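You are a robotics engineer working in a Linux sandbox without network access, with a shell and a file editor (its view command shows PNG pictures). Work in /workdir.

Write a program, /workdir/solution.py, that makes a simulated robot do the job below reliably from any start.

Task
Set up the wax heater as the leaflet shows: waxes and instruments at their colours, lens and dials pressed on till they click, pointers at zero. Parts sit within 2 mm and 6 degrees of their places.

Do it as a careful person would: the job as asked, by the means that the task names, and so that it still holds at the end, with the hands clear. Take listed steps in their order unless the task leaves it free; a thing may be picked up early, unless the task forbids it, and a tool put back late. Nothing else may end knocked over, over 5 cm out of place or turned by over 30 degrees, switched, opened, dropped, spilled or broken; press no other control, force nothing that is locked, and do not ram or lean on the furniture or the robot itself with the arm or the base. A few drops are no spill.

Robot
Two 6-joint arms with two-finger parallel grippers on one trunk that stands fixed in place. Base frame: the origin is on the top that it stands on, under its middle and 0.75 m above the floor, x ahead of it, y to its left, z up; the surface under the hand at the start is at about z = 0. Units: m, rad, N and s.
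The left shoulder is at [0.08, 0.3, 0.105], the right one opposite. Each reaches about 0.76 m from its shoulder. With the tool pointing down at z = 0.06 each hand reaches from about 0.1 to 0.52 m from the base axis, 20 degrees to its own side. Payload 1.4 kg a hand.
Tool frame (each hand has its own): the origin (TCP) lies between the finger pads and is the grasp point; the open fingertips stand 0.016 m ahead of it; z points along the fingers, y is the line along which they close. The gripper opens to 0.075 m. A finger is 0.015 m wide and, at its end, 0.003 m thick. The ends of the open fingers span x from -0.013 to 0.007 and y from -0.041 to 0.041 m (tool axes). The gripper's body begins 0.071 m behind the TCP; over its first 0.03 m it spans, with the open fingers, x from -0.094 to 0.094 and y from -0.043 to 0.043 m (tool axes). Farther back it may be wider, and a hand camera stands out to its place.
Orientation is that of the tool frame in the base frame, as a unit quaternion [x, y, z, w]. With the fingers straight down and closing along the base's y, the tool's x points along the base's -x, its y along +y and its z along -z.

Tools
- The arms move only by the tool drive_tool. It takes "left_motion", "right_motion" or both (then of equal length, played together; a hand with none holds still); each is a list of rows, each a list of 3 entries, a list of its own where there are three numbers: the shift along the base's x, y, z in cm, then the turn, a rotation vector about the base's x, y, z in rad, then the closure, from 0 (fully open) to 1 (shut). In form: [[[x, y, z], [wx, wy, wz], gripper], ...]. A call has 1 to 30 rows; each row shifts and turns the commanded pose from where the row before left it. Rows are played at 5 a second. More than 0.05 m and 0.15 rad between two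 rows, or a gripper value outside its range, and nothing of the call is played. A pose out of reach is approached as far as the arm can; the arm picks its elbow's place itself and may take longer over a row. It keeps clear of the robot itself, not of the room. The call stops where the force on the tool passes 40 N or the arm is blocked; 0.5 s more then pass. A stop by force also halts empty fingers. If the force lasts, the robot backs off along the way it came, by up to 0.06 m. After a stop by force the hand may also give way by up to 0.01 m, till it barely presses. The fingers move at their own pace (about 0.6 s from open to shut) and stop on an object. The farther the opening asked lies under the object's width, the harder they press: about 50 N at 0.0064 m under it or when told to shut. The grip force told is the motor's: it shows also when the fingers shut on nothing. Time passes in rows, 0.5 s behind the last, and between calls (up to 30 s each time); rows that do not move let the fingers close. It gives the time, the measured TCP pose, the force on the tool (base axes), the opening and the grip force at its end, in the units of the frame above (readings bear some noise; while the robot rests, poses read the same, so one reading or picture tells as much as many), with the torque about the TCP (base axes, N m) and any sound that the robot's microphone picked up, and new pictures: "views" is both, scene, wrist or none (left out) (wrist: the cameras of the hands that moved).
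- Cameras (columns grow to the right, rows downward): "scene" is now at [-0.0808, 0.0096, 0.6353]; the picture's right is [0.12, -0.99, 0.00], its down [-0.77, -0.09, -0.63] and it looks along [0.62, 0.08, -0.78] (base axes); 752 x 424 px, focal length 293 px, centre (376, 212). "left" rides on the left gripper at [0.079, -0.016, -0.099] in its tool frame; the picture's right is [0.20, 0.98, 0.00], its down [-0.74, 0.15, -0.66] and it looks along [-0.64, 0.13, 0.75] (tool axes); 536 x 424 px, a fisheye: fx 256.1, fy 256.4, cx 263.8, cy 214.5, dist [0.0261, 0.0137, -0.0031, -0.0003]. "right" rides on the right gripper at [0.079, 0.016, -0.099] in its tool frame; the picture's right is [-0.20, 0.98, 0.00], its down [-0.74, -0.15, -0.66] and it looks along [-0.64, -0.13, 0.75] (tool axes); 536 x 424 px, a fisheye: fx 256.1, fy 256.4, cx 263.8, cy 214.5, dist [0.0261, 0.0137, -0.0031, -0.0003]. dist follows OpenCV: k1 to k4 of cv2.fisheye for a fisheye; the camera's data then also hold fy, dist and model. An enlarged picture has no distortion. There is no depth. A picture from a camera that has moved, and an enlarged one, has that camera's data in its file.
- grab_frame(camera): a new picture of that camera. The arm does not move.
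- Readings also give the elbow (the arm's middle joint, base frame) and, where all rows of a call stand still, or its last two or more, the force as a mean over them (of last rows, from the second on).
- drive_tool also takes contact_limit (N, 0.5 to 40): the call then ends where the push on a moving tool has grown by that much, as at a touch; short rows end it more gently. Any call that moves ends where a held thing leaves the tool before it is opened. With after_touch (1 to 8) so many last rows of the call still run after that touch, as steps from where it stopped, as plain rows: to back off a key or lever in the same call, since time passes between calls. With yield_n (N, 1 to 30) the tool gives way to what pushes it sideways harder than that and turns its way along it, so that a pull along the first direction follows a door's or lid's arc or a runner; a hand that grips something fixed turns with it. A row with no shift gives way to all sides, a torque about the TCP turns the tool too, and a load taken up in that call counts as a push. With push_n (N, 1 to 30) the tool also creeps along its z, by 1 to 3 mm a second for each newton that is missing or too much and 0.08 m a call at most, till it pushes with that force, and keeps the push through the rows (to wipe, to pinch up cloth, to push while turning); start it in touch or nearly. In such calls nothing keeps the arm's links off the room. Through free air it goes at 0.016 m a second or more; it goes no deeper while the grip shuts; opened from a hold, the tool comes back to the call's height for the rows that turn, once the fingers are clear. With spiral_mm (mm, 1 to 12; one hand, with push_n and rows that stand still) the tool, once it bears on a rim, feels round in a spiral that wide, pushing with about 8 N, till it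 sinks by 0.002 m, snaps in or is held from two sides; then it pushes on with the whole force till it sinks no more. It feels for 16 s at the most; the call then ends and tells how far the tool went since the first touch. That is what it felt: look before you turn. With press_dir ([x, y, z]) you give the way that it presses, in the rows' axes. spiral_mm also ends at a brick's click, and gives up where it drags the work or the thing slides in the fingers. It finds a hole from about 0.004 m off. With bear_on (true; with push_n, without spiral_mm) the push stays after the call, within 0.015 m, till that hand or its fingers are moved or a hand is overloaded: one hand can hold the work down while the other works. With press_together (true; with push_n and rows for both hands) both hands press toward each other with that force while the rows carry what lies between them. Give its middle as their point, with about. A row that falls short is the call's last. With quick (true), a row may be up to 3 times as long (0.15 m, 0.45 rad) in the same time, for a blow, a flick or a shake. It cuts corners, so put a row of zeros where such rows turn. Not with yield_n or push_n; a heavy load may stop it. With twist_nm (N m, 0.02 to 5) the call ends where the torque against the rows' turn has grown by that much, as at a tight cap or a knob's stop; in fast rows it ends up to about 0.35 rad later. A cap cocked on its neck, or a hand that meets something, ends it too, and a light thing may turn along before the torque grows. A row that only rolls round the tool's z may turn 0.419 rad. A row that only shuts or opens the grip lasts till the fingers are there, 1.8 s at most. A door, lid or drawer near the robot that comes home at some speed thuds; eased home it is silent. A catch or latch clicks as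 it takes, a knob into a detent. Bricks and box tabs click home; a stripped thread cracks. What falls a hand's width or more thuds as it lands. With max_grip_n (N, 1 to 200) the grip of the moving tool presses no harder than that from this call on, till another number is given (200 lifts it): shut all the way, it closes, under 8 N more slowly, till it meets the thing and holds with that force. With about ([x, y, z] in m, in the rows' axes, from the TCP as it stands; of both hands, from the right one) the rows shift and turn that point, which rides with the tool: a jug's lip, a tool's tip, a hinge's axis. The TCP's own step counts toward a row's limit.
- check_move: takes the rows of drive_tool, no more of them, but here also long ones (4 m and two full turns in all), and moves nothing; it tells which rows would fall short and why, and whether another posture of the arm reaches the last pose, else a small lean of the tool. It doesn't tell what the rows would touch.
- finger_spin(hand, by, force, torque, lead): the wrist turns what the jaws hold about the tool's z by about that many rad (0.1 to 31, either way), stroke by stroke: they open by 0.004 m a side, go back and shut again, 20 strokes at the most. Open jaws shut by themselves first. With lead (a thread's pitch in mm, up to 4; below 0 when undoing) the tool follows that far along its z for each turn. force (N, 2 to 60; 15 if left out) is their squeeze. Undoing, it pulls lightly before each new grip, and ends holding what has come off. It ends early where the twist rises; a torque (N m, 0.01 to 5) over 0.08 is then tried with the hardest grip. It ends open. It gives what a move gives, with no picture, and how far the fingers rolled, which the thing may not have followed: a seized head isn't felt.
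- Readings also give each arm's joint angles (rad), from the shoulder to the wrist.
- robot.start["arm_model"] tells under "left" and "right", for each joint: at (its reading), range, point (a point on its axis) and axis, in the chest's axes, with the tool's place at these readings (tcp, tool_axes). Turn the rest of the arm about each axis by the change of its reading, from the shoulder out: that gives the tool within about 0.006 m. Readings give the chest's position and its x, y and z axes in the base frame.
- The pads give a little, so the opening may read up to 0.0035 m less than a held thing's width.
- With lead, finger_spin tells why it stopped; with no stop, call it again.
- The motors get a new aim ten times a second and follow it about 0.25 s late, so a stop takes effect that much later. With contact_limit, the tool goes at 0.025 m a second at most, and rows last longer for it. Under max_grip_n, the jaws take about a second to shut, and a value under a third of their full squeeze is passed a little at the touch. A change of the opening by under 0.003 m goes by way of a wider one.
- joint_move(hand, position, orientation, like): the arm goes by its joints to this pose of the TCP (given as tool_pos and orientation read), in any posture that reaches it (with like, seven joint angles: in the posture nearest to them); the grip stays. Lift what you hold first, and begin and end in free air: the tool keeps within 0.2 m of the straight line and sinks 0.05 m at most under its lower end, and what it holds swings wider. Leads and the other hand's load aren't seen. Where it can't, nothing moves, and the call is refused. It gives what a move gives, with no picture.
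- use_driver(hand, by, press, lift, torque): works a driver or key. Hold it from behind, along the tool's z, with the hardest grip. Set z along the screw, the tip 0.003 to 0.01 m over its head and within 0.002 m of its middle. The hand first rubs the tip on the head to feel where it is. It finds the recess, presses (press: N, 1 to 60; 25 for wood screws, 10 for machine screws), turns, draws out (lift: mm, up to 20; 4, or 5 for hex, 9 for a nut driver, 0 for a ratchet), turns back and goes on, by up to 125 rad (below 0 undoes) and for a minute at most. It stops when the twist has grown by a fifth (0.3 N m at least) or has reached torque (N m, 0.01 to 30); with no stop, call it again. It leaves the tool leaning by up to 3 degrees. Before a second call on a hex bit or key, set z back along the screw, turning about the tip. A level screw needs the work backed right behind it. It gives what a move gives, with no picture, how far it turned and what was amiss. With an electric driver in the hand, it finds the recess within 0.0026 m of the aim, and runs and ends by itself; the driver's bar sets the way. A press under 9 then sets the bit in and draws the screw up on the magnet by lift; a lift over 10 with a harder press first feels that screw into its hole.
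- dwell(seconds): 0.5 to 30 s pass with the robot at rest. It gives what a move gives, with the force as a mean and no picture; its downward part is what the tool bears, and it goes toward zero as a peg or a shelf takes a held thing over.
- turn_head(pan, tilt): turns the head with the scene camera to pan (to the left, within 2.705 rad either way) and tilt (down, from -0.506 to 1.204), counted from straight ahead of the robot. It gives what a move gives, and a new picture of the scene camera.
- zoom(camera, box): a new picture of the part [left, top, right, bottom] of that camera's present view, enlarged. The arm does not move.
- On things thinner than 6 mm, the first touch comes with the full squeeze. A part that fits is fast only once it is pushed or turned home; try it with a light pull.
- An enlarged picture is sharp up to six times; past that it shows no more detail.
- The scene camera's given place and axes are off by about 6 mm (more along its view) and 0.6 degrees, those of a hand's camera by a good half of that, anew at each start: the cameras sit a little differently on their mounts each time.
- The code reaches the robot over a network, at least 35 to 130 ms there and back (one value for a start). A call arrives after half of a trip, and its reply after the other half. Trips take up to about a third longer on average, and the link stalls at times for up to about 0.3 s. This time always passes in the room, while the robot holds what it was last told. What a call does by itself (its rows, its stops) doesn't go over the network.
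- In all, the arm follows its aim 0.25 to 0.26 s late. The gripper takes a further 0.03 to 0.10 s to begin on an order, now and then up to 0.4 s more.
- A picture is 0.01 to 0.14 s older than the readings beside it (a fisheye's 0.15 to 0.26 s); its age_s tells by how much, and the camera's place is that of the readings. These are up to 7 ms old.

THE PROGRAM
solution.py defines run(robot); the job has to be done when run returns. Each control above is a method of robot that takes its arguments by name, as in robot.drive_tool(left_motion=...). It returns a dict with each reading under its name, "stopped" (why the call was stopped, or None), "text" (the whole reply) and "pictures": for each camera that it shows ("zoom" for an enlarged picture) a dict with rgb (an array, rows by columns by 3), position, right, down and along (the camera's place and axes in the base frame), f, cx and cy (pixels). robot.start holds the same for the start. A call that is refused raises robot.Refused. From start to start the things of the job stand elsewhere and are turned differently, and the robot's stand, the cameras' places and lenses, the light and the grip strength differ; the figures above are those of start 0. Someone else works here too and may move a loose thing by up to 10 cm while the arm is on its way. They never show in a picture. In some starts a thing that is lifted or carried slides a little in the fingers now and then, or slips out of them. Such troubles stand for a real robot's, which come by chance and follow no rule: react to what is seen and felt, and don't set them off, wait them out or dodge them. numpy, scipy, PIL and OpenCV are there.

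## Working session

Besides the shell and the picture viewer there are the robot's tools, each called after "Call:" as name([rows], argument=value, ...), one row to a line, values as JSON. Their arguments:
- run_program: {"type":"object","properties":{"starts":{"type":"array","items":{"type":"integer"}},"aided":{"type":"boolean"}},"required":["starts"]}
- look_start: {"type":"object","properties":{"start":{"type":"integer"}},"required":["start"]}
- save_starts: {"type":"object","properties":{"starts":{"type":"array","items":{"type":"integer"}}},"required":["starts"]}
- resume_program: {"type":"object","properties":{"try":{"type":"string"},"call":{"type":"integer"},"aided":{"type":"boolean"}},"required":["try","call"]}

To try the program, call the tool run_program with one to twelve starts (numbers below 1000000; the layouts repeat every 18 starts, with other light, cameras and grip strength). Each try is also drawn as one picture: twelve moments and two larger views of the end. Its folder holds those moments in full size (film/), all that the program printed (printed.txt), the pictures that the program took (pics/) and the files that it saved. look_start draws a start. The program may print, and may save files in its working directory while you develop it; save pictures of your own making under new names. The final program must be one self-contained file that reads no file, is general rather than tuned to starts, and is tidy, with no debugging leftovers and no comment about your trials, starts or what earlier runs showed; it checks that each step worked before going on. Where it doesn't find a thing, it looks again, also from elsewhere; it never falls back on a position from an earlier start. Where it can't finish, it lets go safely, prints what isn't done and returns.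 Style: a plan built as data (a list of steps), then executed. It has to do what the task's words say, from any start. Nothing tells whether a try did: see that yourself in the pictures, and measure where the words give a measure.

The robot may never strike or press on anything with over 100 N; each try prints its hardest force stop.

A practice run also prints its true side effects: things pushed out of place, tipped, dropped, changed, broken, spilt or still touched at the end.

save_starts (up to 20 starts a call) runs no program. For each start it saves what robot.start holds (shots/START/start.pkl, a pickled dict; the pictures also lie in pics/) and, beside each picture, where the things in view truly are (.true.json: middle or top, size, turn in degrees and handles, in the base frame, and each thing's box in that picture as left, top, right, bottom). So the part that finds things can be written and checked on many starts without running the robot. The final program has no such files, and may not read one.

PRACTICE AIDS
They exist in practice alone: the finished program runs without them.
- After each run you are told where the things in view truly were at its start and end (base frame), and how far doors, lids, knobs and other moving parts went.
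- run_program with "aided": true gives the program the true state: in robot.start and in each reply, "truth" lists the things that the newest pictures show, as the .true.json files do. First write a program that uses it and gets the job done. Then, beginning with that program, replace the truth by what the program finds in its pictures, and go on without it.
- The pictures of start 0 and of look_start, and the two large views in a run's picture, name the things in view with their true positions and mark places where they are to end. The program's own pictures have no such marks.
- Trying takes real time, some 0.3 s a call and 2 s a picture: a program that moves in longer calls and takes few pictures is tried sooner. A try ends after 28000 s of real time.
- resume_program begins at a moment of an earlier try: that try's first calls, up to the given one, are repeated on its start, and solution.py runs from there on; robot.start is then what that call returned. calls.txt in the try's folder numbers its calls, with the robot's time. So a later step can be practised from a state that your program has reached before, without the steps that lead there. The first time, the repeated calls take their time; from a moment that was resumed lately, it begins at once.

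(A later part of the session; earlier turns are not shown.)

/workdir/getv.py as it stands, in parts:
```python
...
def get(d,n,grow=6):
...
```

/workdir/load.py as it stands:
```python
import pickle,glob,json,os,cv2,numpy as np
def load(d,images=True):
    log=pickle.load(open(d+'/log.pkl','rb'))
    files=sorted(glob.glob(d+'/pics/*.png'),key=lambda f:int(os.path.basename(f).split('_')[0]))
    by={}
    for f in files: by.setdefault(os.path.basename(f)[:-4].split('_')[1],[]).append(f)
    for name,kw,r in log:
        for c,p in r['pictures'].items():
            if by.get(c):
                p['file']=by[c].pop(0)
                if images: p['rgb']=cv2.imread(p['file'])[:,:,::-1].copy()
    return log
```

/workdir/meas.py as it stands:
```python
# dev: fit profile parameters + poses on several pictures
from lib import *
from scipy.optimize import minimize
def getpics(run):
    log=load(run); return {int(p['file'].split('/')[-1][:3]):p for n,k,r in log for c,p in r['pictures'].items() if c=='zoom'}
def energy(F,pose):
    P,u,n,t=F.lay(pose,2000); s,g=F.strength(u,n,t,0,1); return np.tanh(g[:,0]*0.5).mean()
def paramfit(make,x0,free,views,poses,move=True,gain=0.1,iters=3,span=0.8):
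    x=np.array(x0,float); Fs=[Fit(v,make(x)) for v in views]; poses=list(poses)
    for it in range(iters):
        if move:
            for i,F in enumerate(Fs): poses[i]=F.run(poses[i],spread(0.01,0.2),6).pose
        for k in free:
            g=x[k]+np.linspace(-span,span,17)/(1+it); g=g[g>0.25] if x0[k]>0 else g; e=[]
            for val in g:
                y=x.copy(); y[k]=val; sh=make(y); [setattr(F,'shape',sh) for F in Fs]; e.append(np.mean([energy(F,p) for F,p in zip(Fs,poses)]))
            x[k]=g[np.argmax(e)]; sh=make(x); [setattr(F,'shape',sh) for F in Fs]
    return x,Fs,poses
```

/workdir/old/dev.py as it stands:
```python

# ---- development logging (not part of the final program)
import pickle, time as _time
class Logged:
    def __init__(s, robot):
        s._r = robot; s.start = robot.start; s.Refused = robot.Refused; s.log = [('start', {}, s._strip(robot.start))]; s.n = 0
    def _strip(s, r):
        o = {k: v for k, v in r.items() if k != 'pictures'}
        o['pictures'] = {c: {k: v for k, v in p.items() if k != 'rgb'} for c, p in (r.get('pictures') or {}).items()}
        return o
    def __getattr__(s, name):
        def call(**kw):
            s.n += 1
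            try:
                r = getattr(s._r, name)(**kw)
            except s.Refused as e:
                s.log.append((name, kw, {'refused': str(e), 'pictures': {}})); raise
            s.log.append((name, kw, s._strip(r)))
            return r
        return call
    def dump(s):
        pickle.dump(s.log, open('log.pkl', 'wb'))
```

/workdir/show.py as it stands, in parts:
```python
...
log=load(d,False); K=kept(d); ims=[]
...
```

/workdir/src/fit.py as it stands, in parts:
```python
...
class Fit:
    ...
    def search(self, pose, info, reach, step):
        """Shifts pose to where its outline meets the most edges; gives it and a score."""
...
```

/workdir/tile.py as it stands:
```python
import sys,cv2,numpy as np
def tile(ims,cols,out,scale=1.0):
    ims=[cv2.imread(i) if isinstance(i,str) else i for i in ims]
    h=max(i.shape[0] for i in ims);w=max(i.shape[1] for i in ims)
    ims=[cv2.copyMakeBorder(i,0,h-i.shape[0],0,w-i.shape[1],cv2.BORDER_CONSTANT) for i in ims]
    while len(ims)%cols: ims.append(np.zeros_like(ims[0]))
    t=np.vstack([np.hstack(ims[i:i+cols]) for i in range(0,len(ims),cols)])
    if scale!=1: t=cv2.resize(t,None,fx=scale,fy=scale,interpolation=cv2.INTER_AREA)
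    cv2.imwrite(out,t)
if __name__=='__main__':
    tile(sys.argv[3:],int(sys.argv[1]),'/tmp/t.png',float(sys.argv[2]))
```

View /workdir/runs/013_start2/film.png

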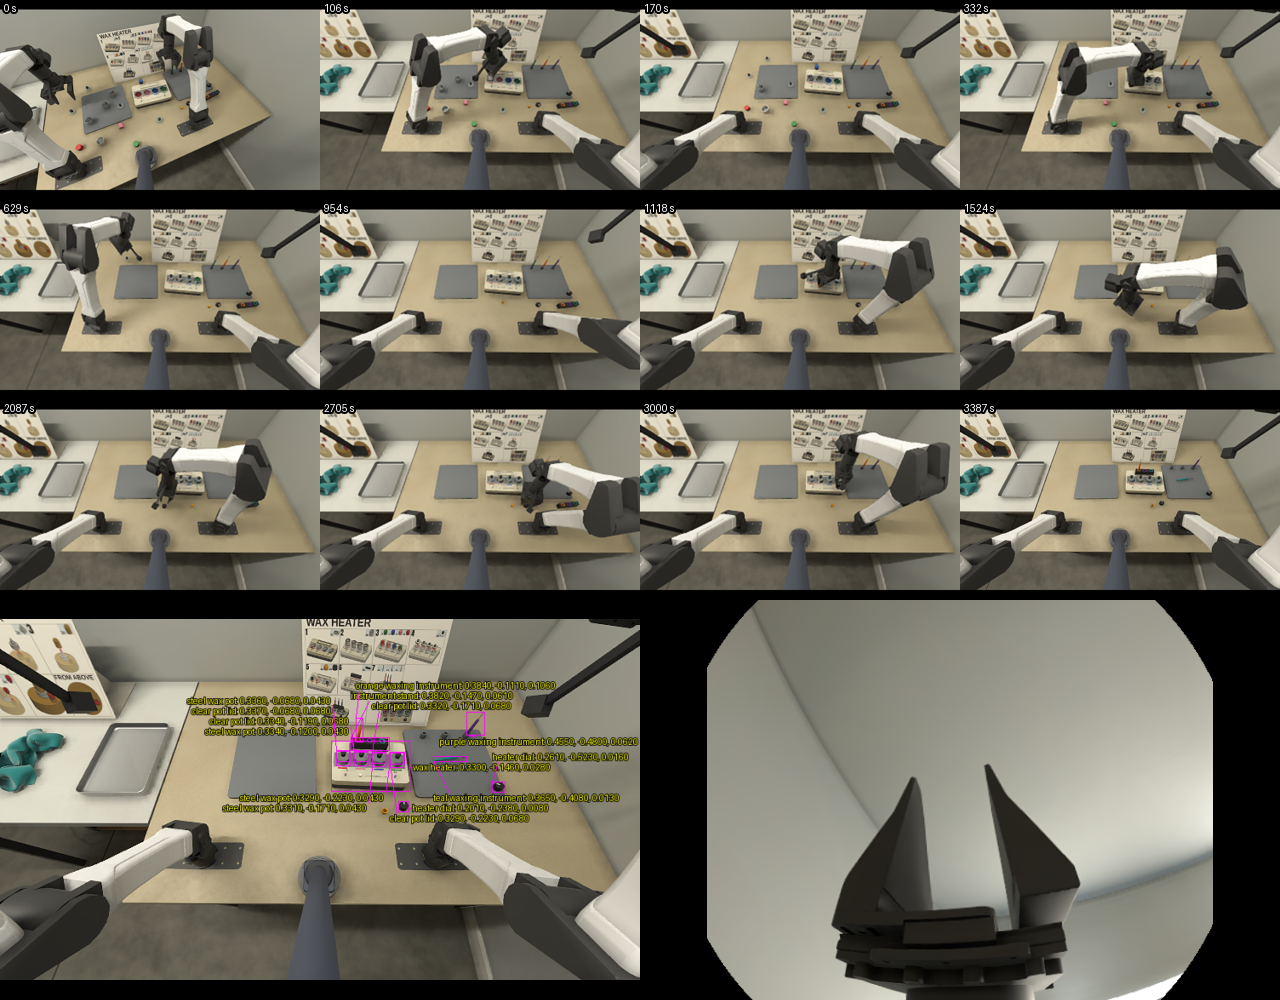

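```bash
cd /workdir
sed -n 297,345p runs/013_start2/out.txt | cut -c1-200
```

```text
[412] STEP lens on the lamp 666
[414]  move right 3.42 last [ 180.6 -278.6   -0.1] [0, 0]
[417]   locate lens 0.898 [-4.2 -0.9  0.5] 1 True
[420]   settle [-0.4 -0.5  0.4]
[421]   gripped 15.1 19.7
[423]   hold 0.858 [ 1.8  0.1 -2.1 -3.4 -0.2 -0.7] 15.1
[425]   hold 0.903 [ 0.2  0.1  2.3 -8.1  7.4  6.4] 15.1
[426]   heater 0.902 0.68 [-0.5  3.2  0.4 -2.6 -0.1 -2.8]
[427]   settle [-0.1  0.8 -0.3]
[428]   hold 0.87 [  -1.    -0.4    2.    20.9   44.7 -170.6] 15.1
[429]   heater 0.888 0.624 [-0.  -0.1  1.  -8.5 -3.6 -0.8]
[430]   settle [-0.4  0.4  0.1]
[430]   down [ 0.5 -0.4  8.9 -1.  -2.4  0.8] [-0.5, -0.5, 1.0] []
[431]   down [ 1.2  0.7  3.  -0.5 -5.2  0.8] [-0.4, -1.8, 2.9] []
[432]   down [ 1.1  0.2  2.7  1.1 -6.5 -1.9] [0.3, -0.6, 2.6] []
[433]   down [ 1.  -2.3 -2.  -8.1 -2.2 -2. ] [1.4, 1.3, 5.7] []
[434]   down [-0.  -1.9 -2.6 -9.8 -1.1 -2. ] [0.6, 0.5, 9.1] []
[435]   down [ -0.9  -2.6  -2.9 -13.5   4.   -2.1] [-2.1, -0.3, 11.3] []
[436]   down [ -1.7  -2.2  -3.4 -13.6   3.9  -2.1] [0.5, -0.5, 16.6] []
[437]   down [ -2.9  -4.1  -5.4 -17.6  11.8  -4. ] [1.1, -1.3, 21.7] []
[438]   down [ -4.8  -4.8  -8.5 -28.   21.6  -0.9] [0.1, -0.9, 25.9] []
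[440]   hold 0.897 [   0.8   -0.    -0.3    9.4   45.8 -100. ] 14.6
[441]   heater 0.878 0.728 [ 0.8 -0.2  0.8 -0.4 -3.6 -1.4]
[442]   settle [-0.4  0.3 -0.3]
[442]   down [ 0.5 -0.3  9.3 -2.1 -3.8  1.4] [-0.9, -0.2, 0.6] []
[443]   down [  2.7   1.    3.9   3.4 -10.1   0.6] [0.3, 0.9, 5.5] []
[445]   hold 0.893 [ 0.4  0.2 -0.7 -9.3  3.1 63.2] 14.6
[446]   heater 0.84 0.717 [-0.3  0.3  1.2 -1.3 -3.5  0.9]
[447]   settle [-0.6 -0.1 -0.7]
[448]   settle [ 0.1  0.9 -0.2]
[449]   settle [-0.9 -0.5 -0.2]
[450]   settle [0.2 0.2 0.1]
[450]   down [-0.8  1.2  8.9 -0.9  3.7 -2. ] [0.2, 0.4, -1.3] []
[451]   down [ 1.4  2.4  3.9  5.4 -5.  -1.6] [1.0, 0.0, 4.8] []
[453]   hold 0.873 [-0.1 -0.   0.3  5.2 10.8 13.3] 14.6
[454]   heater 0.833 0.651 [-0.1 -0.6  1.6 -3.4 -3.7 -2.1]
[455]   settle [-0.4  0.8 -0.2]
[456]   settle [-0.8  0.3 -0.9]
[457]   settle [ 0.4 -0.8  0.2]
[458]   settle [-0.2 -0.6 -0.2]
[458]   down [ 0.8 -0.8  9.2  0.2 -2.7  1.1] [0.4, -0.2, -0.3] []
[459]   down [ 1.2 -0.8 -0.3  3.6 -4.8  1.3] [0.4, 0.3, 0.9] []
[460]   down [ 1.1 -0.8 -0.3  3.6 -4.8  1.3] [-0.4, 0.5, -0.1] []
[461]   down [ 0.5 -1.6 -2.4 -0.4  0.1  1. ] [-0.8, 0.0, 3.1] []
[462]   down [-0.3 -1.5 -2.7 -2.7  3.9  0.7] [-0.3, 0.1, 7.4] []
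[463]   down [-0.6 -2.1 -3.2 -4.4  5.   0.7] [-1.5, 0.8, 10.6] []
[464]   down [-1.4 -2.5 -3.7 -5.   7.7  0.5] [-0.1, 0.9, 15.4] []
[465]   down [-2.3 -2.8 -5.5 -9.6 15.6  2.8] [-0.6, -0.7, 21.7] []
[466]   down [ -4.1  -4.7  -8.9 -18.7  23.7   2.3] [0.2, 0.4, 24.9] []
```

```bash
cd /workdir && sed -n 18,64p runs/013_start2/out.txt | cut -c1-160; ls -la runs/013_start2 | head -20; tail -3 runs/013_start2/calls.txt | cut -c1-200
```

```text
[35] STEP pot in the red well 73.3
[35]  move left 2.78 last [415.8  84.7   7.8] [19, 19]
[39]   locate pot 0.907 [ 2.5 -4.   0.1] 1 True
[41]   settle [ 1.  -0.2 -1.2]
[42]   settle [ 1.  -0.6  0.8]
[43]   settle [-0.4 -0.4 -0.4]
[44]   gripped 35 18.9
[46]   hold 0.886 [-0.8  0.2 -0.2 -7.8 -0.3  3.7] 35
[48]   hold 0.859 [ 0.1  0.1 -0.1  1.4  0.8  5.9] 35
[49]   heater 0.941 0.882 [-1.2 -0.6  1.3  1.2  1.3 -5.9]
[50]   settle [-0.7 -1.5  2.2]
[51]   settle [ 0.3  1.5 -0.9]
[52]   hold 0.875 [-0.  -0.   0.1  2.5  0.6  8.8] 35
[53]   heater 0.93 0.836 [0.8 0.5 1.4 0.7 0.3 2.8]
[54]   settle [-0.5  0.1  1.8]
[55]   settle [ 1.2 -0.7  0.1]
[56]   settle [ 0.1  0.  -0.2]
[56]   down [-0.2  0.1 25.2  4.3  1.9 -4. ] [-0.8, 1.3, -1.6] []
[57]   down [ 0.3  0.7 14.7  6.2  1.  -3.7] [1.0, -2.6, 1.4] []
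[57]   down [ 0.3  0.7 14.7  6.2  1.  -3.7] [1.0, -2.6, 1.4] []
[58]   down [-0.4 -0.2 -0.2  3.2 -0.1 -4.6] [0.1, -0.9, 2.1] []
[62]   heater 0.917 0.94 [-0.1 -0.4  0.9  0.7 -3.9 -0.7]
[63]   seated pot in the red well 0.747 0.793 [-0.3  0.1 -0.  -2.4 -1.5  0. ]
[63] STEP pot in the pink well 122
[63]  move left 3.87 last [349.1 133.1   8.3] [29, 29]
[66]   locate pot 0.809 [ 6.1 -0.9 -1.5] 1 True
[68]   locate pot 0.848 [ 0.2 -0.   0.1] 1 True
[70]   settle [ 0.5  1.6 -0.4]
[71]   settle [0.4 0.1 0.1]
[72]   gripped 35 18.3
[74]   hold 0.734 [  0.8  -0.3  -0.6 -11.4  12.  -29.2] 35
[76]   hold 0.871 [ -0.5   0.1   0.8 -26.6 -24.2 -36. ] 35
[77]   heater 0.954 0.893 [ 0.1 -0.   1.1 -6.  -1.   3. ]
[78]   settle [-0.4 -1.2  3. ]
[79]   settle [-0.2  0.6 -0.2]
[80]   hold 0.879 [ 0.1  0.  -0.1  0.2  0.4  1.4] 35
[81]   heater 0.954 0.853 [-1.7 -0.8  1.  -4.6  0.7 -3.5]
[82]   settle [ 0.2 -0.9  0.7]
[83]   settle [2.4 0.7 1.6]
[84]   settle [-0.9  0.1  0.1]
[85]   settle [0.1 0.6 0. ]
[85]   down [ 0.1 -0.7 25.  -0.6 -3.5 -0.3] [-1.5, 2.4, -1.8] []
[86]   down [ 0.8  0.1 15.4  0.4 -3.4  4.4] [-1.8, 1.7, -0.2] []
[86]   down [ 0.8  0.1 15.4  0.4 -3.4  4.4] [-1.8, 1.7, -0.2] []
[87]   down [ 0.4 -0.7  0.1 -4.6 -5.6  1.5] [-0.1, 0.1, 1.9] []
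[91]   heater 0.929 0.981 [ 0.5  0.2  1.1 -4.5 -5.7  0. ]
[92]   seated pot in the pink well 0.733 0.788 [ 0.5 -0.9  0.1 -6.9 -1.   0. ]
total 11572
drwxr-xr-x  4 agent agent    4096 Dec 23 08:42 .
drwxr-xr-x 29 agent agent    4096 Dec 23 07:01 ..
-rw-r--r--  1 agent agent   52074 Jan  1  1970 calls.txt
drwxr-xr-x  2 agent agent    4096 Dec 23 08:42 film
-rw-r--r--  1 agent agent 1293036 Jan  1  1970 film.png
-rw-r--r--  1 agent agent  513085 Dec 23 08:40 kept.pkl
-rw-r--r--  1 agent agent 9714080 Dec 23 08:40 log.pkl
-rw-r--r--  1 agent agent  102977 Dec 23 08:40 out.txt
drwxr-xr-x  2 agent agent   36864 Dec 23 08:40 pics
-rw-r--r--  1 agent agent       0 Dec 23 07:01 printed.txt
-rw-r--r--  1 agent agent  102883 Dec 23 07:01 solution.py
2287 3376.6 s drive_tool
2288 3376.7 s zoom
2289 3386.7 s drive_tool
```

```bash
cd /workdir && cat > /tmp/a.py <<'E'
import pickle,re,collections
L=pickle.load(open('runs/013_start2/log.pkl','rb'))
c=collections.Counter()
for i,(n,kw,r) in enumerate(L):
    for k in r: c[k]+=1
print(c)
for i in (431,433,436,438): print(i,L[i][0],L[i][2]['text'][:900],'\n')
for i,(n,kw,r) in enumerate(L):
    t=r.get('text','')
    if re.search('click|thud|sound|hear',t): print(i,re.findall('.{0,60}(?:click|thud|sound|hear).{0,60}',t))
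E
python3 /tmp/a.py; cat lib.py show.py getv.py
```

```text
Counter({'stopped': 2290, 'text': 2290, 'truth': 2290, 'pictures': 2290, 'clock': 1659, 'left_tool_pos': 1659, 'left_orientation': 1659, 'left_wrist_force': 1659, 'left_torque': 1659, 'left_grip_width': 1659, 'left_grip_force': 1659, 'left_joint angles': 1659, 'left_elbow': 1659, 'right_tool_pos': 1659, 'right_orientation': 1659, 'right_wrist_force': 1659, 'right_torque': 1659, 'right_grip_width': 1659, 'right_grip_force': 1659, 'right_joint angles': 1659, 'right_elbow': 1659, 'chest position': 1659, 'chest axes': 1659, 'head pan, tilt': 1659, "right joints allow a turn about the tool's z of": 1531, 'left_mean force': 176, 'right_mean force': 176, "left joints allow a turn about the tool's z of": 126, 'heard': 114, 'every row is in reach': 67, '5.83 times; it has an f, cx and cy of its own': 31, '3.21 times; it has an f, cx and cy of its own': 24, '5.85 times; it has an f, cx and cy of its own': 24, '5.87 times; it has an f, cx and cy of its own': 21, '0.90 times; it has an f, cx and cy of its own': 21, '0.88 times; it has an f, cx and cy of its own': 19, '0.91 times; it has an f, cx and cy of its own': 18, '0.92 times; it has an f, cx and cy of its own': 17, '0.89 times; it has an f, cx and cy of its own': 16, '5.84 times; it has an f, cx and cy of its own': 12, '0.87 times; it has an f, cx and cy of its own': 11, '5.80 times; it has an f, cx and cy of its own': 11, '1.10 times; it has an f, cx and cy of its own': 9, '0.85 times; it has an f, cx and cy of its own': 8, '0.84 times; it has an f, cx and cy of its own': 8, '5.82 times; it has an f, cx and cy of its own': 8, '7.20 times; it has an f, cx and cy of its own': 7, '3.63 times; it has an f, cx and cy of its own': 6, '5.88 times; it has an f, cx and cy of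 its own': 6, '5.89 times; it has an f, cx and cy of its own': 6, '5.86 times; it has an f, cx and cy of its own': 6, 'right hand would fall short': 5, '7.23 times; it has an f, cx and cy of its own': 5, '0.86 times; it has an f, cx and cy of its own': 5, '7.28 times; it has an f, cx and cy of its own': 5, '4.02 times; it has an f, cx and cy of its own': 4, 'right hand out of reach, approached as far as the arm can': 4, '1.12 times; it has an f, cx and cy of its own': 4, '5.90 times; it has an f, cx and cy of its own': 4, '5.81 times; it has an f, cx and cy of its own': 4, '1.05 times; it has an f, cx and cy of its own': 3, '4.01 times; it has an f, cx and cy of its own': 3, '1.07 times; it has an f, cx and cy of its own': 3, '0.93 times; it has an f, cx and cy of its own': 3, '1.06 times; it has an f, cx and cy of its own': 3, '5.53 times; it has an f, cx and cy of its own': 3, '1.33 times; it has an f, cx and cy of its own': 3, '1.67 times; it has an f, cx and cy of its own': 3, '3.62 times; it has an f, cx and cy of its own': 3, '3.61 times; it has an f, cx and cy of its own': 3, '1.01 times; it has an f, cx and cy of its own': 3, '7.39 times; it has an f, cx and cy of its own': 3, '7.32 times; it has an f, cx and cy of its own': 3, '7.35 times; it has an f, cx and cy of its own': 3, '7.19 times; it has an f, cx and cy of its own': 3, '0.83 times; it has an f, cx and cy of its own': 3, '7.22 times; it has an f, cx and cy of its own': 3, '1.08 times; it has an f, cx and cy of its own': 3, '5.91 times; it has an f, cx and cy of its own': 3, '5.94 times; it has an f, cx and cy of its own': 3, '1.72 times; it has an f, cx and cy of its own': 3, '2.36 times; it has an f, cx and cy of its own': 2, '2.38 times; it has an f, cx and cy of its own': 2, '1.60 times; it has an f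, cx and cy of its own': 2, '1.55 times; it has an f, cx and cy of its own': 2, '1.15 times; it has an f, cx and cy of its own': 2, '4.08 times; it has an f, cx and cy of its own': 2, '1.14 times; it has an f, cx and cy of its own': 2, '2.34 times; it has an f, cx and cy of its own': 2, '4.00 times; it has an f, cx and cy of its own': 2, '3.95 times; it has an f, cx and cy of its own': 2, '1.57 times; it has an f, cx and cy of its own': 2, '3.44 times; it has an f, cx and cy of its own': 2, '5.35 times; it has an f, cx and cy of its own': 2, '4.59 times; it has an f, cx and cy of its own': 2, '1.04 times; it has an f, cx and cy of its own': 2, '4.73 times; it has an f, cx and cy of its own': 2, '4.65 times; it has an f, cx and cy of its own': 2, '4.12 times; it has an f, cx and cy of its own': 2, '7.33 times; it has an f, cx and cy of its own': 2, '3.53 times; it has an f, cx and cy of its own': 2, '7.29 times; it has an f, cx and cy of its own': 2, '7.38 times; it has an f, cx and cy of its own': 2, '3.60 times; it has an f, cx and cy of its own': 2, '1.13 times; it has an f, cx and cy of its own': 2, '1.09 times; it has an f, cx and cy of its own': 2, '5.92 times; it has an f, cx and cy of its own': 2, '5.93 times; it has an f, cx and cy of its own': 2, '1.49 times; it has an f, cx and cy of its own': 2, '1.65 times; it has an f, cx and cy of its own': 2, '1.54 times; it has an f, cx and cy of its own': 2, '1.61 times; it has an f, cx and cy of its own': 2, '1.64 times; it has an f, cx and cy of its own': 2, 'arm_model': 1, '2.41 times; it has an f, cx and cy of its own': 1, '2.33 times; it has an f, cx and cy of its own': 1, '1.52 times; it has an f, cx and cy of its own': 1, '0.80 times; it has an f, cx and cy of its own': 1, '0.68 times; it has an f, cx and cy of its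 own': 1, '0.96 times; it has an f, cx and cy of its own': 1, '0.66 times; it has an f, cx and cy of its own': 1, '2.58 times; it has an f, cx and cy of its own': 1, '4.06 times; it has an f, cx and cy of its own': 1, '4.07 times; it has an f, cx and cy of its own': 1, '0.99 times; it has an f, cx and cy of its own': 1, '4.03 times; it has an f, cx and cy of its own': 1, '0.94 times; it has an f, cx and cy of its own': 1, '1.03 times; it has an f, cx and cy of its own': 1, '3.58 times; it has an f, cx and cy of its own': 1, '2.52 times; it has an f, cx and cy of its own': 1, '2.49 times; it has an f, cx and cy of its own': 1, '2.28 times; it has an f, cx and cy of its own': 1, '2.37 times; it has an f, cx and cy of its own': 1, '3.56 times; it has an f, cx and cy of its own': 1, '2.54 times; it has an f, cx and cy of its own': 1, '2.50 times; it has an f, cx and cy of its own': 1, '3.99 times; it has an f, cx and cy of its own': 1, '0.95 times; it has an f, cx and cy of its own': 1, '3.83 times; it has an f, cx and cy of its own': 1, '3.87 times; it has an f, cx and cy of its own': 1, '7.06 times; it has an f, cx and cy of its own': 1, '2.70 times; it has an f, cx and cy of its own': 1, '2.69 times; it has an f, cx and cy of its own': 1, '5.44 times; it has an f, cx and cy of its own': 1, '5.40 times; it has an f, cx and cy of its own': 1, '5.34 times; it has an f, cx and cy of its own': 1, '5.42 times; it has an f, cx and cy of its own': 1, '5.41 times; it has an f, cx and cy of its own': 1, '1.35 times; it has an f, cx and cy of its own': 1, '6.21 times; it has an f, cx and cy of its own': 1, '3.52 times; it has an f, cx and cy of its own': 1, '3.49 times; it has an f, cx and cy of its own': 1, '5.33 times; it has an f, cx and cy of its own': 1, '1.31 times; it has an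 f, cx and cy of its own': 1, '6.17 times; it has an f, cx and cy of its own': 1, '5.36 times; it has an f, cx and cy of its own': 1, '5.39 times; it has an f, cx and cy of its own': 1, '1.43 times; it has an f, cx and cy of its own': 1, '5.37 times; it has an f, cx and cy of its own': 1, '1.18 times; it has an f, cx and cy of its own': 1, '1.42 times; it has an f, cx and cy of its own': 1, '6.47 times; it has an f, cx and cy of its own': 1, '2.99 times; it has an f, cx and cy of its own': 1, '1.16 times; it has an f, cx and cy of its own': 1, '4.58 times; it has an f, cx and cy of its own': 1, '1.29 times; it has an f, cx and cy of its own': 1, '4.80 times; it has an f, cx and cy of its own': 1, '3.11 times; it has an f, cx and cy of its own': 1, '3.15 times; it has an f, cx and cy of its own': 1, '4.63 times; it has an f, cx and cy of its own': 1, '4.54 times; it has an f, cx and cy of its own': 1, '1.23 times; it has an f, cx and cy of its own': 1, '4.53 times; it has an f, cx and cy of its own': 1, '1.32 times; it has an f, cx and cy of its own': 1, '4.94 times; it has an f, cx and cy of its own': 1, '2.35 times; it has an f, cx and cy of its own': 1, '4.66 times; it has an f, cx and cy of its own': 1, '3.91 times; it has an f, cx and cy of its own': 1, '2.31 times; it has an f, cx and cy of its own': 1, '4.64 times; it has an f, cx and cy of its own': 1, '3.78 times; it has an f, cx and cy of its own': 1, '7.43 times; it has an f, cx and cy of its own': 1, '7.42 times; it has an f, cx and cy of its own': 1, '7.17 times; it has an f, cx and cy of its own': 1, '7.34 times; it has an f, cx and cy of its own': 1, '7.30 times; it has an f, cx and cy of its own': 1, '4.13 times; it has an f, cx and cy of its own': 1, '3.14 times; it has an f, cx and cy of its own': 1, '4.18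 times; it has an f, cx and cy of its own': 1, '4.15 times; it has an f, cx and cy of its own': 1, '4.16 times; it has an f, cx and cy of its own': 1, '3.89 times; it has an f, cx and cy of its own': 1, '7.25 times; it has an f, cx and cy of its own': 1, '7.27 times; it has an f, cx and cy of its own': 1, '4.09 times; it has an f, cx and cy of its own': 1, '0.82 times; it has an f, cx and cy of its own': 1, '0.81 times; it has an f, cx and cy of its own': 1, '3.66 times; it has an f, cx and cy of its own': 1, '3.59 times; it has an f, cx and cy of its own': 1, '3.70 times; it has an f, cx and cy of its own': 1, '3.72 times; it has an f, cx and cy of its own': 1, '3.71 times; it has an f, cx and cy of its own': 1, '1.48 times; it has an f, cx and cy of its own': 1, '1.68 times; it has an f, cx and cy of its own': 1, '1.11 times; it has an f, cx and cy of its own': 1, '1.21 times; it has an f, cx and cy of its own': 1, '2.04 times; it has an f, cx and cy of its own': 1, '1.53 times; it has an f, cx and cy of its own': 1, '1.76 times; it has an f, cx and cy of its own': 1, '1.45 times; it has an f, cx and cy of its own': 1, '1.71 times; it has an f, cx and cy of its own': 1, '1.25 times; it has an f, cx and cy of its own': 1, '2.03 times; it has an f, cx and cy of its own': 1, '2.08 times; it has an f, cx and cy of its own': 1, '1.63 times; it has an f, cx and cy of its own': 1, '1.69 times; it has an f, cx and cy of its own': 1, '1.74 times; it has an f, cx and cy of its own': 1, '1.51 times; it has an f, cx and cy of its own': 1, '1.81 times; it has an f, cx and cy of its own': 1, '1.37 times; it has an f, cx and cy of its own': 1, '1.73 times; it has an f, cx and cy of its own': 1, '1.66 times; it has an f, cx and cy of its own': 1, '1.80 times; it has an f, cx and cy of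 its own': 1, '1.59 times; it has an f, cx and cy of its own': 1, '1.82 times; it has an f, cx and cy of its own': 1, '1.78 times; it has an f, cx and cy of its own': 1})
431 drive_tool clock: 695.6
left_tool_pos: [0.2603, 0.2997, 0.503]
left_orientation: [-0.001, 0.703, 0.002, 0.711]
left_wrist_force: [-0.2, -0.8, 0.8]
left_torque: [-0.02, -0.01, 0.0]
left_grip_width: 0.0216
left_grip_force: 0.1
left_joint angles: [0.021, -0.661, 0.0, 1.318, 0.902, 1.595, -0.002]
left_elbow: [-0.0821, 0.303, 0.3128]
right_tool_pos: [0.2778, -0.0988, 0.0732]
right_orientation: [0.571, 0.821, 0.006, 0.025]
right_wrist_force: [-0.4, -1.8, 2.9]
right_torque: [0.01, -0.03, -0.05]
right_grip_width: 0.0151
right_grip_force: 19.3
right_joint angles: [0.627, 0.037, 0.0, 1.991, 1.086, 1.613, 1.841]
right_elbow: [0.0838, -0.283, 0.3689]
right joints allow a turn about the tool's z of: [0.175, -4.014]
chest position: [0.0001, -0.0001, 0.1049]
chest axes: [[1.0, 0.0, 0.0], [0.0, 1.0, 0.0], [0.0, 0.0, 1.0]]
head pan, tilt: [-0.002, 1.1] 

433 drive_tool clock: 698.0
left_tool_pos: [0.2604, 0.2995, 0.5029]
left_orientation: [0.0, 0.703, 0.001, 0.711]
left_wrist_force: [-0.6, -1.0, -0.5]
left_torque: [0.0, 0.02, 0.01]
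left_grip_width: 0.0216
left_grip_force: 0.0
left_joint angles: [0.021, -0.661, 0.0, 1.319, 0.902, 1.595, -0.002]
left_elbow: [-0.0821, 0.303, 0.3128]
right_tool_pos: [0.2777, -0.1016, 0.0682]
right_orientation: [0.572, 0.82, 0.002, 0.026]
right_wrist_force: [1.4, 1.3, 5.7]
right_torque: [0.01, 0.02, -0.01]
right_grip_width: 0.0146
right_grip_force: 52.2
right_joint angles: [0.623, 0.04, 0.0, 2.007, 1.075, 1.62, 1.841]
right_elbow: [0.0851, -0.2821, 0.3691]
right joints allow a turn about the tool's z of: [0.175, -4.014]
chest position: [0.0001, -0.0001, 0.1049]
chest axes: [[1.0, 0.0, 0.0], [0.0, 1.0, 0.0], [0.0, 0.0, 1.0]]
head pan, tilt: [-0.002, 1.1]
heard: snap 

436 drive_tool clock: 701.2
left_tool_pos: [0.2604, 0.2997, 0.5029]
left_orientation: [-0.001, 0.703, 0.002, 0.711]
left_wrist_force: [0.5, 0.4, 1.5]
left_torque: [0.0, 0.02, 0.0]
left_grip_width: 0.0216
left_grip_force: 0.0
left_joint angles: [0.021, -0.663, 0.0, 1.319, 0.902, 1.595, -0.002]
left_elbow: [-0.0821, 0.303, 0.3128]
right_tool_pos: [0.2751, -0.1014, 0.0667]
right_orientation: [0.572, 0.82, -0.002, 0.025]
right_wrist_force: [0.5, -0.5, 16.6]
right_torque: [0.06, -0.01, -0.04]
right_grip_width: 0.0146
right_grip_force: 51.8
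right_joint angles: [0.628, 0.042, 0.0, 2.009, 1.079, 1.62, 1.847]
right_elbow: [0.0851, -0.2821, 0.3691]
right joints allow a turn about the tool's z of: [0.175, -4.014]
chest position: [0.0001, -0.0001, 0.1049]
chest axes: [[1.0, 0.0, 0.0002], [0.0, 1.0, -0.0001], [-0.0002, 0.0001, 1.0]]
head pan, tilt: [-0.002, 1.1] 

438 drive_tool clock: 703.3
left_tool_pos: [0.2605, 0.3, 0.503]
left_orientation: [-0.001, 0.703, 0.002, 0.711]
left_wrist_force: [-0.7, 1.0, 1.0]
left_torque: [-0.01, -0.03, -0.02]
left_grip_width: 0.0216
left_grip_force: 0.1
left_joint angles: [0.021, -0.663, 0.0, 1.319, 0.902, 1.595, -0.002]
left_elbow: [-0.0821, 0.303, 0.3128]
right_tool_pos: [0.2725, -0.1037, 0.0616]
right_orientation: [0.571, 0.82, -0.013, 0.022]
right_wrist_force: [0.1, -0.9, 25.9]
right_torque: [0.07, 0.0, 0.01]
right_grip_width: 0.0146
right_grip_force: 51.4
right_joint angles: [0.627, 0.052, 0.0, 2.018, 1.08, 1.62, 1.845]
right_elbow: [0.0869, -0.2799, 0.3689]
right joints allow a turn about the tool's z of: [0.175, -4.014]
chest position: [0.0001, -0.0001, 0.1049]
chest axes: [[1.0, 0.0, 0.0002], [0.0, 1.0, -0.0001], [-0.0002, 0.0001, 1.0]]
head pan, tilt: [-0.002, 1.1] 

433 ['heard: snap']
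439 ['heard: pop']
461 ['heard: snap']
467 ['heard: pop']
475 ['heard: snap']
481 ['heard: pop']
488 ['heard: snap']
494 ['heard: pop']
522 ['heard: snap']
528 ['heard: pop']
535 ['heard: snap']
541 ['heard: pop']
549 ['heard: snap']
555 ['heard: pop']
561 ['heard: snap']
567 ['heard: pop']
575 ['heard: snap']
580 ['heard: pop']
592 ['heard: snap']
594 ['heard: pop']
841 ['heard: snap']
847 ['heard: pop']
890 ['heard: snap']
900 ['heard: pop']
912 ['heard: snap']
918 ['heard: pop']
935 ['heard: snap']
941 ['heard: pop']
968 ['heard: snap']
974 ['heard: pop']
980 ['heard: snap']
986 ['heard: pop']
1011 ['heard: snap']
1017 ['heard: pop']
1058 ['heard: snap']
1064 ['heard: pop']
1085 ['heard: snap']
1091 ['heard: pop']
1136 ['heard: snap']
1142 ['heard: pop']
1164 ['heard: snap']
1170 ['heard: pop']
1199 ['heard: snap']
1205 ['heard: pop']
1219 ['heard: snap']
1225 ['heard: pop']
1243 ['heard: snap']
1249 ['heard: pop']
1291 ['heard: snap']
1297 ['heard: pop']
1320 ['heard: snap']
1326 ['heard: pop']
1366 ['heard: snap']
1372 ['heard: pop']
1403 ['heard: snap']
1409 ['heard: pop']
1436 ['heard: snap']
1444 ['heard: pop']
1452 ['heard: snap']
1458 ['heard: pop']
1466 ['heard: snap']
1472 ['heard: pop']
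1487 ['heard: snap']
1493 ['heard: pop']
1501 ['heard: snap']
1507 ['heard: pop']
1538 ['heard: snap']
1544 ['heard: pop']
1551 ['heard: snap']
1559 ['heard: pop']
1566 ['heard: snap']
1574 ['heard: pop']
1589 ['heard: snap']
1597 ['heard: pop']
1604 ['heard: snap']
1612 ['heard: pop']
1641 ['heard: snap']
1647 ['heard: pop']
1694 ['heard: snap']
1702 ['heard: pop']
1708 ['heard: snap']
1714 ['heard: pop']
1721 ['heard: snap']
1729 ['heard: pop']
1740 ['heard: snap']
1746 ['heard: pop']
1751 ['heard: snap']
1759 ['heard: pop']
1786 ['heard: snap']
1794 ['heard: pop']
1806 ['heard: snap']
1812 ['heard: pop']
1823 ['heard: snap']
1831 ['heard: pop']
1840 ['heard: snap']
1846 ['heard: pop']
1883 ['heard: snap']
1889 ['heard: pop']
1905 ['heard: snap']
1911 ['heard: pop']
1919 ['heard: snap']
1925 ['heard: pop']
1966 ['heard: snap']
1972 ['heard: pop']
1981 ['heard: snap']
1987 ['heard: pop']
1994 ['heard: snap']
2002 ['heard: pop']
2019 ['heard: snap']
2025 ['heard: pop']
2078 ['heard: snap']
2084 ['heard: pop']
2093 ['heard: snap']
2099 ['heard: pop']
import sys,os
sys.path.insert(0,'/workdir')
from load import load
from tile import tile
for f in 'kin cam fit turned shapes parts survey space arm plan motion sight job'.split():
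    if os.path.exists(f'/workdir/src/{f}.py'): exec(compile(open(f'/workdir/src/{f}.py').read(),f'/workdir/src/{f}.py','exec'))
np.set_printoptions(precision=4,suppress=True,linewidth=170)
def draw(fit,pose=None,scale=1,im=None,col=(0,255,0),rad=6):
    if im is None: im=cv2.resize(fit.view.rgb[:,:,::-1],None,fx=scale,fy=scale,interpolation=cv2.INTER_CUBIC).copy()
    P,u,n,t=fit.lay(pose or fit.pose,2000)
    for a in u: cv2.circle(im,tuple(np.round(((a+.5)*scale-.5)*8).astype(int)),rad,col,-1,cv2.LINE_AA,3)
    return im
def pano(d):
    log=load(d if '/' in str(d) else f'/workdir/runs/008_start{d}')
    return stitch([View(r['pictures']['zoom']) for a,k,r in log if a=='zoom' and k['camera']=='scene'][:6],900),log
def say(*a): pass
def keep(*a): pass
def kept(d):
    import pickle
    def un(x):
        if isinstance(x,tuple): return Pose(x[1],x[2]) if len(x)==3 and isinstance(x[0],str) and x[0]=='Pose' else tuple(un(y) for y in x)
        return x
    return [un(k) for k in pickle.load(open(d+'/kept.pkl','rb'))]
# usage: py.py show.py DIR COLS SCALE call... : zoom pictures of these calls with the kept fit drawn (suffix r = raw)
from lib import *
d=sys.argv[1] if '/' in sys.argv[1] else 'runs/'+sys.argv[1]
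log=load(d,False); K=kept(d); ims=[]
for a in sys.argv[4:]:
    n=int(a.rstrip('r')); pic=dict(list(log[n][2]['pictures'].values())[0]); pic['rgb']=cv2.imread(pic['file'])[:,:,::-1].copy()
    v=View(pic); im=v.rgb[:,:,::-1].copy()
    for k in K:
        if k[0]==n and k[1] in('locate','hold','inspect','fit') and not a.endswith('r'):
            kind=list(STOCK)[k[3]] if k[3]>=0 else None; v.p,v.R=k[5].p,k[5].R
            pose={'locate':lambda:k[4],'fit':lambda:k[4],'hold':lambda:k[6]@k[4],'inspect':lambda:k[6]}[k[1]]()
            im=draw(Fit(v,HeaterShape() if kind is None else kind.whole if k[1]=='hold' else kind.shape),pose,1,im)
    if im.shape[1]!=536 or im.shape[0]!=536: im=cv2.resize(im,(536,536*im.shape[0]//im.shape[1])); im=np.pad(im,((0,536-im.shape[0]),(0,0),(0,0)))
    cv2.putText(im,a,(5,30),0,1,(0,0,255),2); ims.append(im)
tile(ims,int(sys.argv[2]),'/tmp/t.png',float(sys.argv[3]))
from meas import *
_c={}
def get(d,n,grow=6):
    d=d if '/' in d else 'runs/'+d
    if d not in _c: _c[d]=load(d,False),kept(d)
    log,K=_c[d]
    pic=dict(list(log[n][2]['pictures'].values())[0]); pic['rgb']=cv2.imread(pic['file'])[:,:,::-1].copy(); v=View(pic)
    k=[k for k in K if k[0]==n and k[1] in('locate','hold','inspect','fit')][0]; v.p,v.R=k[5].p,k[5].R
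    v.mask=v.blank(); v.k=k
    if k[1]=='hold':
        v.tool=k[6]; w=[r[k[2]+'_grip_width'] for a,b,r in log[:n] if k[2]+'_grip_width' in r][-1]; v.width=w
        for f in Fingers(w).both: v.paint(v.mask,k[6]@f.rings.reshape(-1,3),grow)
    return v,(k[6]@k[4] if k[1]=='hold' else k[6] if k[1]=='inspect' else k[4])
def profile(v,pose,R=22,H=(-5,27),s=24,gain=1):
    e=pose.inv@v.p; side=unit(np.cross(Z,e))
    r,z=np.meshgrid(np.arange(-R*s,R*s)/s,np.arange(H[1]*s,H[0]*s,-1)/s)
    im=sample(v.rgb,v.project(pose@((r[...,None]*side+z[...,None]*Z)/1000)))[:,:,::-1].astype(float)
    im=np.clip((im-np.median(im))*gain+128 if gain>1 else im,0,255).astype(np.uint8).copy()
    for a in range(-R,R+1):
        for b in range(H[0],H[1]+1): cv2.circle(im,((a+R)*s,(H[1]-b)*s),2 if a%5==0 and b%5==0 else 0,(0,0,255),-1)
    return im
```

```bash
cd /workdir && sed -n 621,690p runs/013_start2/out.txt | cut -c1-130
```

```text
[808] STEP left dial at zero 1.22e+03
[809]  move right 1.98 last [ 190.9 -330.1    0.2] [0, 0]
[812]   locate dial 0.723 [-7.2 -0.3  3.8] 1 True
[815]   locate dial 0.72 [-0.6 -0.1  0.3] 1 True
[818]   settle [-0.2 -0.2  0.1]
[819]   gripped 24.9 19.2
[821]   hold 0.69 [ 0.9  0.5  0.3  0.6 11.9 -8.9] 24.9
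[823]   hold 0.722 [ 0.1 -0.  -0.1  2.9  3.9  5.6] 24.9
[824]   heater 0.886 0.635 [ 1.7  2.1 -0.   2.6  6.5 15.9]
[825]   settle [ 0.4 -0.3 -0.2]
[826]   hold 0.684 [ 0.1  0.  -0.1  0.5 -1.6 -5.7] 24.9
[827]   heater 0.873 0.636 [-0.5 -1.3 -0.7  3.7  7.2 -7.5]
[828]   settle [-0.3 -0.1  0. ]
[828]   down [ 0.2  0.1 12.  -2.4  2.9 -1.7] [-0.1, -0.3, -0.3] []
[829]   down [ 0.3  1.  10.8 12.  -8.1 -0.3] [1.5, 1.3, 7.0] []
[831]   hold 0.691 [ 0.1  0.  -0.  -0.6  2.2 -2.9] 24.9
[832]   heater 0.854 0.63 [ 0.  -0.4 -0.7  3.4  6.9 -1.3]
[833]   settle [0.1 0.3 0. ]
[833]   down [-0.  -0.4 12.  -3.8 -0.6 -0.1] [-0.9, -0.9, -1.2] []
[834]   down [ 0.3  0.4 10.8  1.3 -3.7 -2. ] [0.0, 2.0, 8.1] []
[836]   hold 0.713 [-0.  -0.  -0.1  0.5 -0.9  4.5] 24.9
[837]   heater 0.875 0.63 [-0.   0.2 -0.5  3.   5.   1.3]
[838]   settle [-0.3 -0.1  0.2]
[838]   down [ 0.9 -1.3 11.8 -2.5  0.7  2.3] [-0.8, -0.6, -1.0] []
[839]   down [ 0.9 -1.9  3.  -1.8 -2.   2.3] [-0.3, -0.4, 2.4] []
[840]   down [ 0.6 -1.6  3.1 -1.8 -2.1  2.3] [0.1, 0.9, 2.3] []
[841]   down [ 0.2 -2.   1.5 -2.5  0.7  1.3] [-1.0, -1.7, 6.0] []
[842]   down [-0.1 -1.6  1.1 -0.8 -0.4  2.2] [-0.6, -0.7, 10.6] []
[843]   down [-0.4 -1.3  0.5 -1.4  2.4  4. ] [-0.7, 0.4, 15.3] []
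[844]   down [-0.8 -1.   0.1 -3.1  3.4  4. ] [-1.2, -0.5, 19.0] []
[845]   down [-1.9 -0.7 -1.  -3.8  6.   4. ] [-0.8, -2.0, 23.9] []
[846]   down [ -3.6  -1.9  -5.4 -13.8  16.7   4.3] [0.7, -0.5, 30.7] []
[848]   hold 0.712 [ 0.1 -0.  -0.1  2.5  5.6  1.2] 24.6
[849]   heater 0.865 0.624 [-0.7  0.3 -0.1  2.9  6.2  0.5]
[850]   settle [ 0.2 -0.1  0.4]
[850]   down [-0.8  1.5 11.6 -1.9 -1.4 -2.2] [-1.1, -0.6, -0.9] []
[851]   down [-0.1  3.  10.3  3.9 -7.3 -2.4] [0.9, 1.8, 7.1] []
[853]   hold 0.698 [ 0.   0.   0.   0.7  2.3 -4.2] 24.6
[854]   heater 0.88 0.624 [ 1.  -0.8 -0.4  2.5  4.6 -2.7]
[855]   settle [-0.4 -0.2 -0.4]
[855]   down [ 1.8  0.8 12.4 -0.7 -0.8 -2.5] [-0.7, -1.3, -1.0] []
[856]   down [  2.9   1.6  10.6   9.2 -11.4  -2.8] [1.4, 2.4, 6.1] []
[858]   hold 0.731 [-0.  -0.  -0.  -0.6 -1.1  5. ] 24.6
[859]   heater 0.846 0.63 [-0.8  1.2 -0.2  2.   3.1  4.1]
[860]   settle [-0.1 -0.8  0.4]
[861]   settle [-0.3  0.2  0.2]
[861]   down [-1.2 -0.9 11.8 -3.   3.2 -1.5] [-0.6, -0.8, 0.7] []
[862]   down [-0.8 -0.4 10.8  7.  -7.4 -2.8] [0.4, 1.8, 7.3] []
[865]   hold 0.718 [-0.1 -0.   0.2  1.2  1.2  4. ] 24.6
[870]  move right 1.93 last [180.1 -59.5   0. ] [0, 0]
[873]   locate dial 0.77 [1.3 1.4 4. ] 1 True
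[876]   settle [-0.6  0.3  0.2]
[877]   gripped 24.9 19.7
[879]   hold 0.732 [ 1.2  0.5 -0.2 -3.3 10.5  4.8] 24.9
[881]   hold 0.73 [ 0.   0.  -0.1  1.5 -0.1  0.9] 24.9
[882]   heater 0.921 0.663 [ 1.5 -0.8 -0.1  1.7 -1.1 -4.1]
[883]   settle [-1.   0.2 -0.3]
[884]   hold 0.756 [ 0.   0.  -0.  -2.3 -0.4  0.2] 24.9
[885]   heater 0.891 0.679 [-0.6  0.7  0.   2.4 -0.5  1.2]
[886]   settle [-0.4  0.7  0.4]
[887]   settle [-0.4  0.1 -0.6]
[887]   down [ 0.4 -0.1 12.6 -2.3  1.2  2. ] [0.5, 0.1, -0.5] []
[888]   down [ 0.7 -1.3  2.9 -6.4 -6.   2.1] [-0.1, -0.3, 3.3] []
[889]   down [ 0.6 -0.8  3.1 -3.1 -9.1 -0.4] [-0.3, 1.0, 2.4] []
[890]   down [ 0.5 -1.2  1.7 -3.9 -4.6 -2.4] [-0.4, 1.3, 6.7] []
[891]   down [ 0.1 -1.   1.3 -3.9 -4.7 -0.4] [-0.4, 1.4, 11.1] []
[892]   down [-0.8 -0.8  0.6 -1.4 -3.3 -0.5] [-1.0, 0.8, 14.1] []
[893]   down [-1.4 -0.3  0.1 -2.8 -0.9  2. ] [-0.5, -0.3, 18.6] []
[894]   down [-2.2 -2.6 -2.  -5.1  6.1 -2.3] [-0.2, -0.6, 23.2] []
[895]   down [ -3.   -3.1  -5.7 -13.1  14.6  -2.2] [-0.9, -0.4, 28.1] []
```

```bash
cd /workdir && sed -n 1770,1862p runs/013_start2/out.txt | grep -v "no way" | cut -c1-150
```

```text
[2129] STEP stand in its frame 3.1e+03
[2129]  move right 1.09 last [ 187.4 -490.3   -1.5] [0, 0]
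[2132]   locate stand 0.379 [10.9 26.6  2.2] 1 True
[2132] TROUBLE no stand where it was seen
[2140] survey [ 328.2 -145.3    0. ] stan:0.81(206,-425,1.0) inst:0.96(455,-480,1.0) inst:0.95(454,-409,1.0) dial:0.92(262,-524,1.0) inst:0.92(454,-33
[2140]  move right 1.26 last [ 206.  -425.3   -1.5] [9, 10]
[2142]   locate stand 0.763 [-11.7  -1.4   1.5] 1 True
[2142]  move right 1.04 last [ 194.2 -426.6   -0.2] [0, 0]
[2144]   locate stand 0.87 [ 1.2 -1.4  0.2] 0.999 True
[2147]   settle [ 3.3 -1.4 -0.9]
[2148]   settle [ 0.7 -0.4 -1.1]
[2149]   settle [-0.9 -1.1 -0.8]
[2150]   settle [ 0.6 -0.3 -0.8]
[2151]   gripped 21.8 20
[2153]   hold 0.77 [ 0.4 -0.  -2.   9.3  1.3  6.2] 21.8
[2155]   hold 0.706 [ 0.1  0.1 -0.1 -1.   0.  -0.7] 21.8
[2156]   heater 0.917 0.665 [ 0.5  0.9 -1.4  6.8  3.3 -2.1]
[2157]   settle [ 3.3 -0.7  0.8]
[2158]   settle [1.2 0.3 0.6]
[2159]   hold 0.631 [ 0.1 -0.1 -0.   4.7  0.7  0.6] 21.8
[2160]   heater 0.932 0.618 [ 0.  -0.5 -1.2  6.4  1.9 -0.9]
[2161]   settle [ 3.2 -0.2  1.9]
[2162]   settle [ 1.4 -0.6 -0.4]
[2163]   settle [0.7 0.1 0.6]
[2164]   settle [0.5 0.4 0.5]
[2164]   down [-0.5 -0.4  7.5 -0.9  1.6 -0.8] [1.7, -0.3, -0.5] []
[2165]   down [-0.6  0.8 -0.6  2.  -4.1  0.5] [-0.3, -1.4, 0.9] []
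[2165]   down [-0.6  0.8 -0.6  2.  -4.1  0.5] [-0.3, -1.4, 0.9] []
[2169]   heater 0.911 0.785 [ 0.1  0.6 -1.2  6.1  1.2  1. ]
[2170]   seated stand in its frame 0.73 0.883 [-1.7  0.5  0.8 27.9 12.4 -2.1]
[2170] STEP orange instrument in its ring 3.18e+03
[2170]  move right 0.895 last [ 454.2 -409.4    8. ] [19, 19]
[2173]   locate instrument 0.929 [-4.5 -8.2 -2.1] 1 True
[2175]   locate instrument 0.933 [-0.3  0.   0.2] 1 True
[2177]   settle [ 1.4 -0.8 -1.1]
[2178]   settle [ 0.3 -0.4 -0.6]
[2179]   gripped 8.1 38.4
[2181]   hold 0.917 [ 0.2 -0.   1.3  6.9 19.8 30.9] 8.1
[2183]   hold 0.848 [  0.5   0.2  -1.1  12.8 -16.2  18.7] 8.1
[2184]   heater 0.877 0.494 [-0.5 -1.1 -0.8 -4.1  7.2 -1.3]
[2185]   settle [ 1.9 -0.6 -1.2]
[2186]   settle [ 0.9 -1.2  0.4]
[2187]   hold 0.813 [ 0.1  0.   1.  16.4 23.8 64.8] 8.1
[2188]   heater 0.902 0.519 [ 0.3 -0.2 -0.9 -2.7  8.2 -1. ]
[2189]   settle [ 1.8  0.3 -1.3]
[2190]   settle [ 0.9 -1.  -0.3]
[2191]   settle [ 0.3 -1.2  0.4]
[2192]   settle [-1.   0.3  0.4]
[2192]   down [ 1.1 -0.2 26.6  1.8 -0.8 -0.3] [-0.5, -0.1, -0.5] []
[2193]   down [ 0.7  0.3 16.2  1.8 -0.9 -0.3] [0.8, 0.6, 0.2] []
[2193]   down [ 0.7  0.3 16.2  1.8 -0.9 -0.3] [0.8, 0.6, 0.2] []
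[2194]   down [ 1.4  0.  -1.   2.7 -2.3 -2.9] [-0.6, 0.6, 2.4] []
[2198]   heater 0.841 0.427 [-0.3  0.5 -0.7 -3.6 10.8  2.4]
[2199]   seated orange instrument in its ring 0.864 1 [-0.7  1.9  0.6 29.5  8.4  0. ]
[2199] STEP purple instrument in its ring 3.23e+03
[2199]  move right 1.24 last [ 455.2 -480.3    8. ] [19, 19]
[2202]   locate instrument 0.368 [-4.4 -5.2 -3.8] 1 True
[2202] TROUBLE no instrument where it was seen
[2210] survey [ 328.2 -145.2    0. ] inst:0.95(520,-536,0.0) inst:0.92(454,-339,1.0) dial:0.92(262,-524,1.0) lens:0.91(186,-183,1.0) dial:0.87(201,-23
[2210] NOT DONE purple instrument in its ring
[2210] STEP teal instrument in its ring 3.24e+03
[2210]  move right 0.754 last [ 454.  -339.3    8. ] [9, 10]
[2212]   locate instrument 0.855 [-2.7 -5.7 -2.1] 1 True
[2214]   locate instrument 0.856 [-0.8 -1.4 -0.4] 1 True
[2216]   settle [ 1.5 -1.1 -0.6]
[2217]   settle [ 0.2 -1.5  0.2]
[2218]   settle [0.4 1.  0.3]
[2219]   settle [-0.6 -0.2  0.4]
[2220]   gripped 8.1 36.7
[2222]   hold 0.758 [-0.4 -0.   2.1  0.8 18.  13.4] 8.1
[2224]   hold 0.811 [-1.  -0.2  2.1  3.8 22.9 55. ] 8.1
[2225]   heater 0.864 0.674 [-0.9 -1.2 -1.3 -4.1  6.3  0.5]
[2226]   settle [1.8 0.3 0.3]
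[2227]   hold 0.738 [  -9.1   -1.7   -0.8   56.9 -223.1  135.3] 8.1
[2228]   heater 0.894 0.686 [ 0.5 -0.1 -1.7 -2.5  5.6 -1.2]
[2229] TROUBLE the seat is elsewhere
[2231]   hold 0.752 [  0.2  -0.3   2.3   8.6 -47.2 125.5] 8.1
[2232]   heater 0.919 0.681 [ 0.5  0.8 -1.3  7.   7.1 -2.5]
[2233]   settle [ 1.8 -0.2  0.2]
[2234]   hold 0.796 [ -1.4  -0.1  -1.6   3.  -98.5 101.1] 8.1
[2235]   heater 0.905 0.694 [-0.5  0.7 -0.9  7.7  6.8  2.9]
[2236]   settle [ 1.2 -1.4  0.6]
[2237]   settle [ 0.1 -0.  -0. ]
[2237]   down [-0.  -0.  27.  -0.6 -0.6 -2.6] [0.3, 0.6, 1.2] []
[2238]   down [ 0.9  0.  19.4 -1.6 -5.  -2.9] [0.3, -1.0, 4.3] []
[2238]   down [ 0.9  0.  19.4 -1.6 -5.  -2.9] [0.3, -1.0, 4.3] []
```

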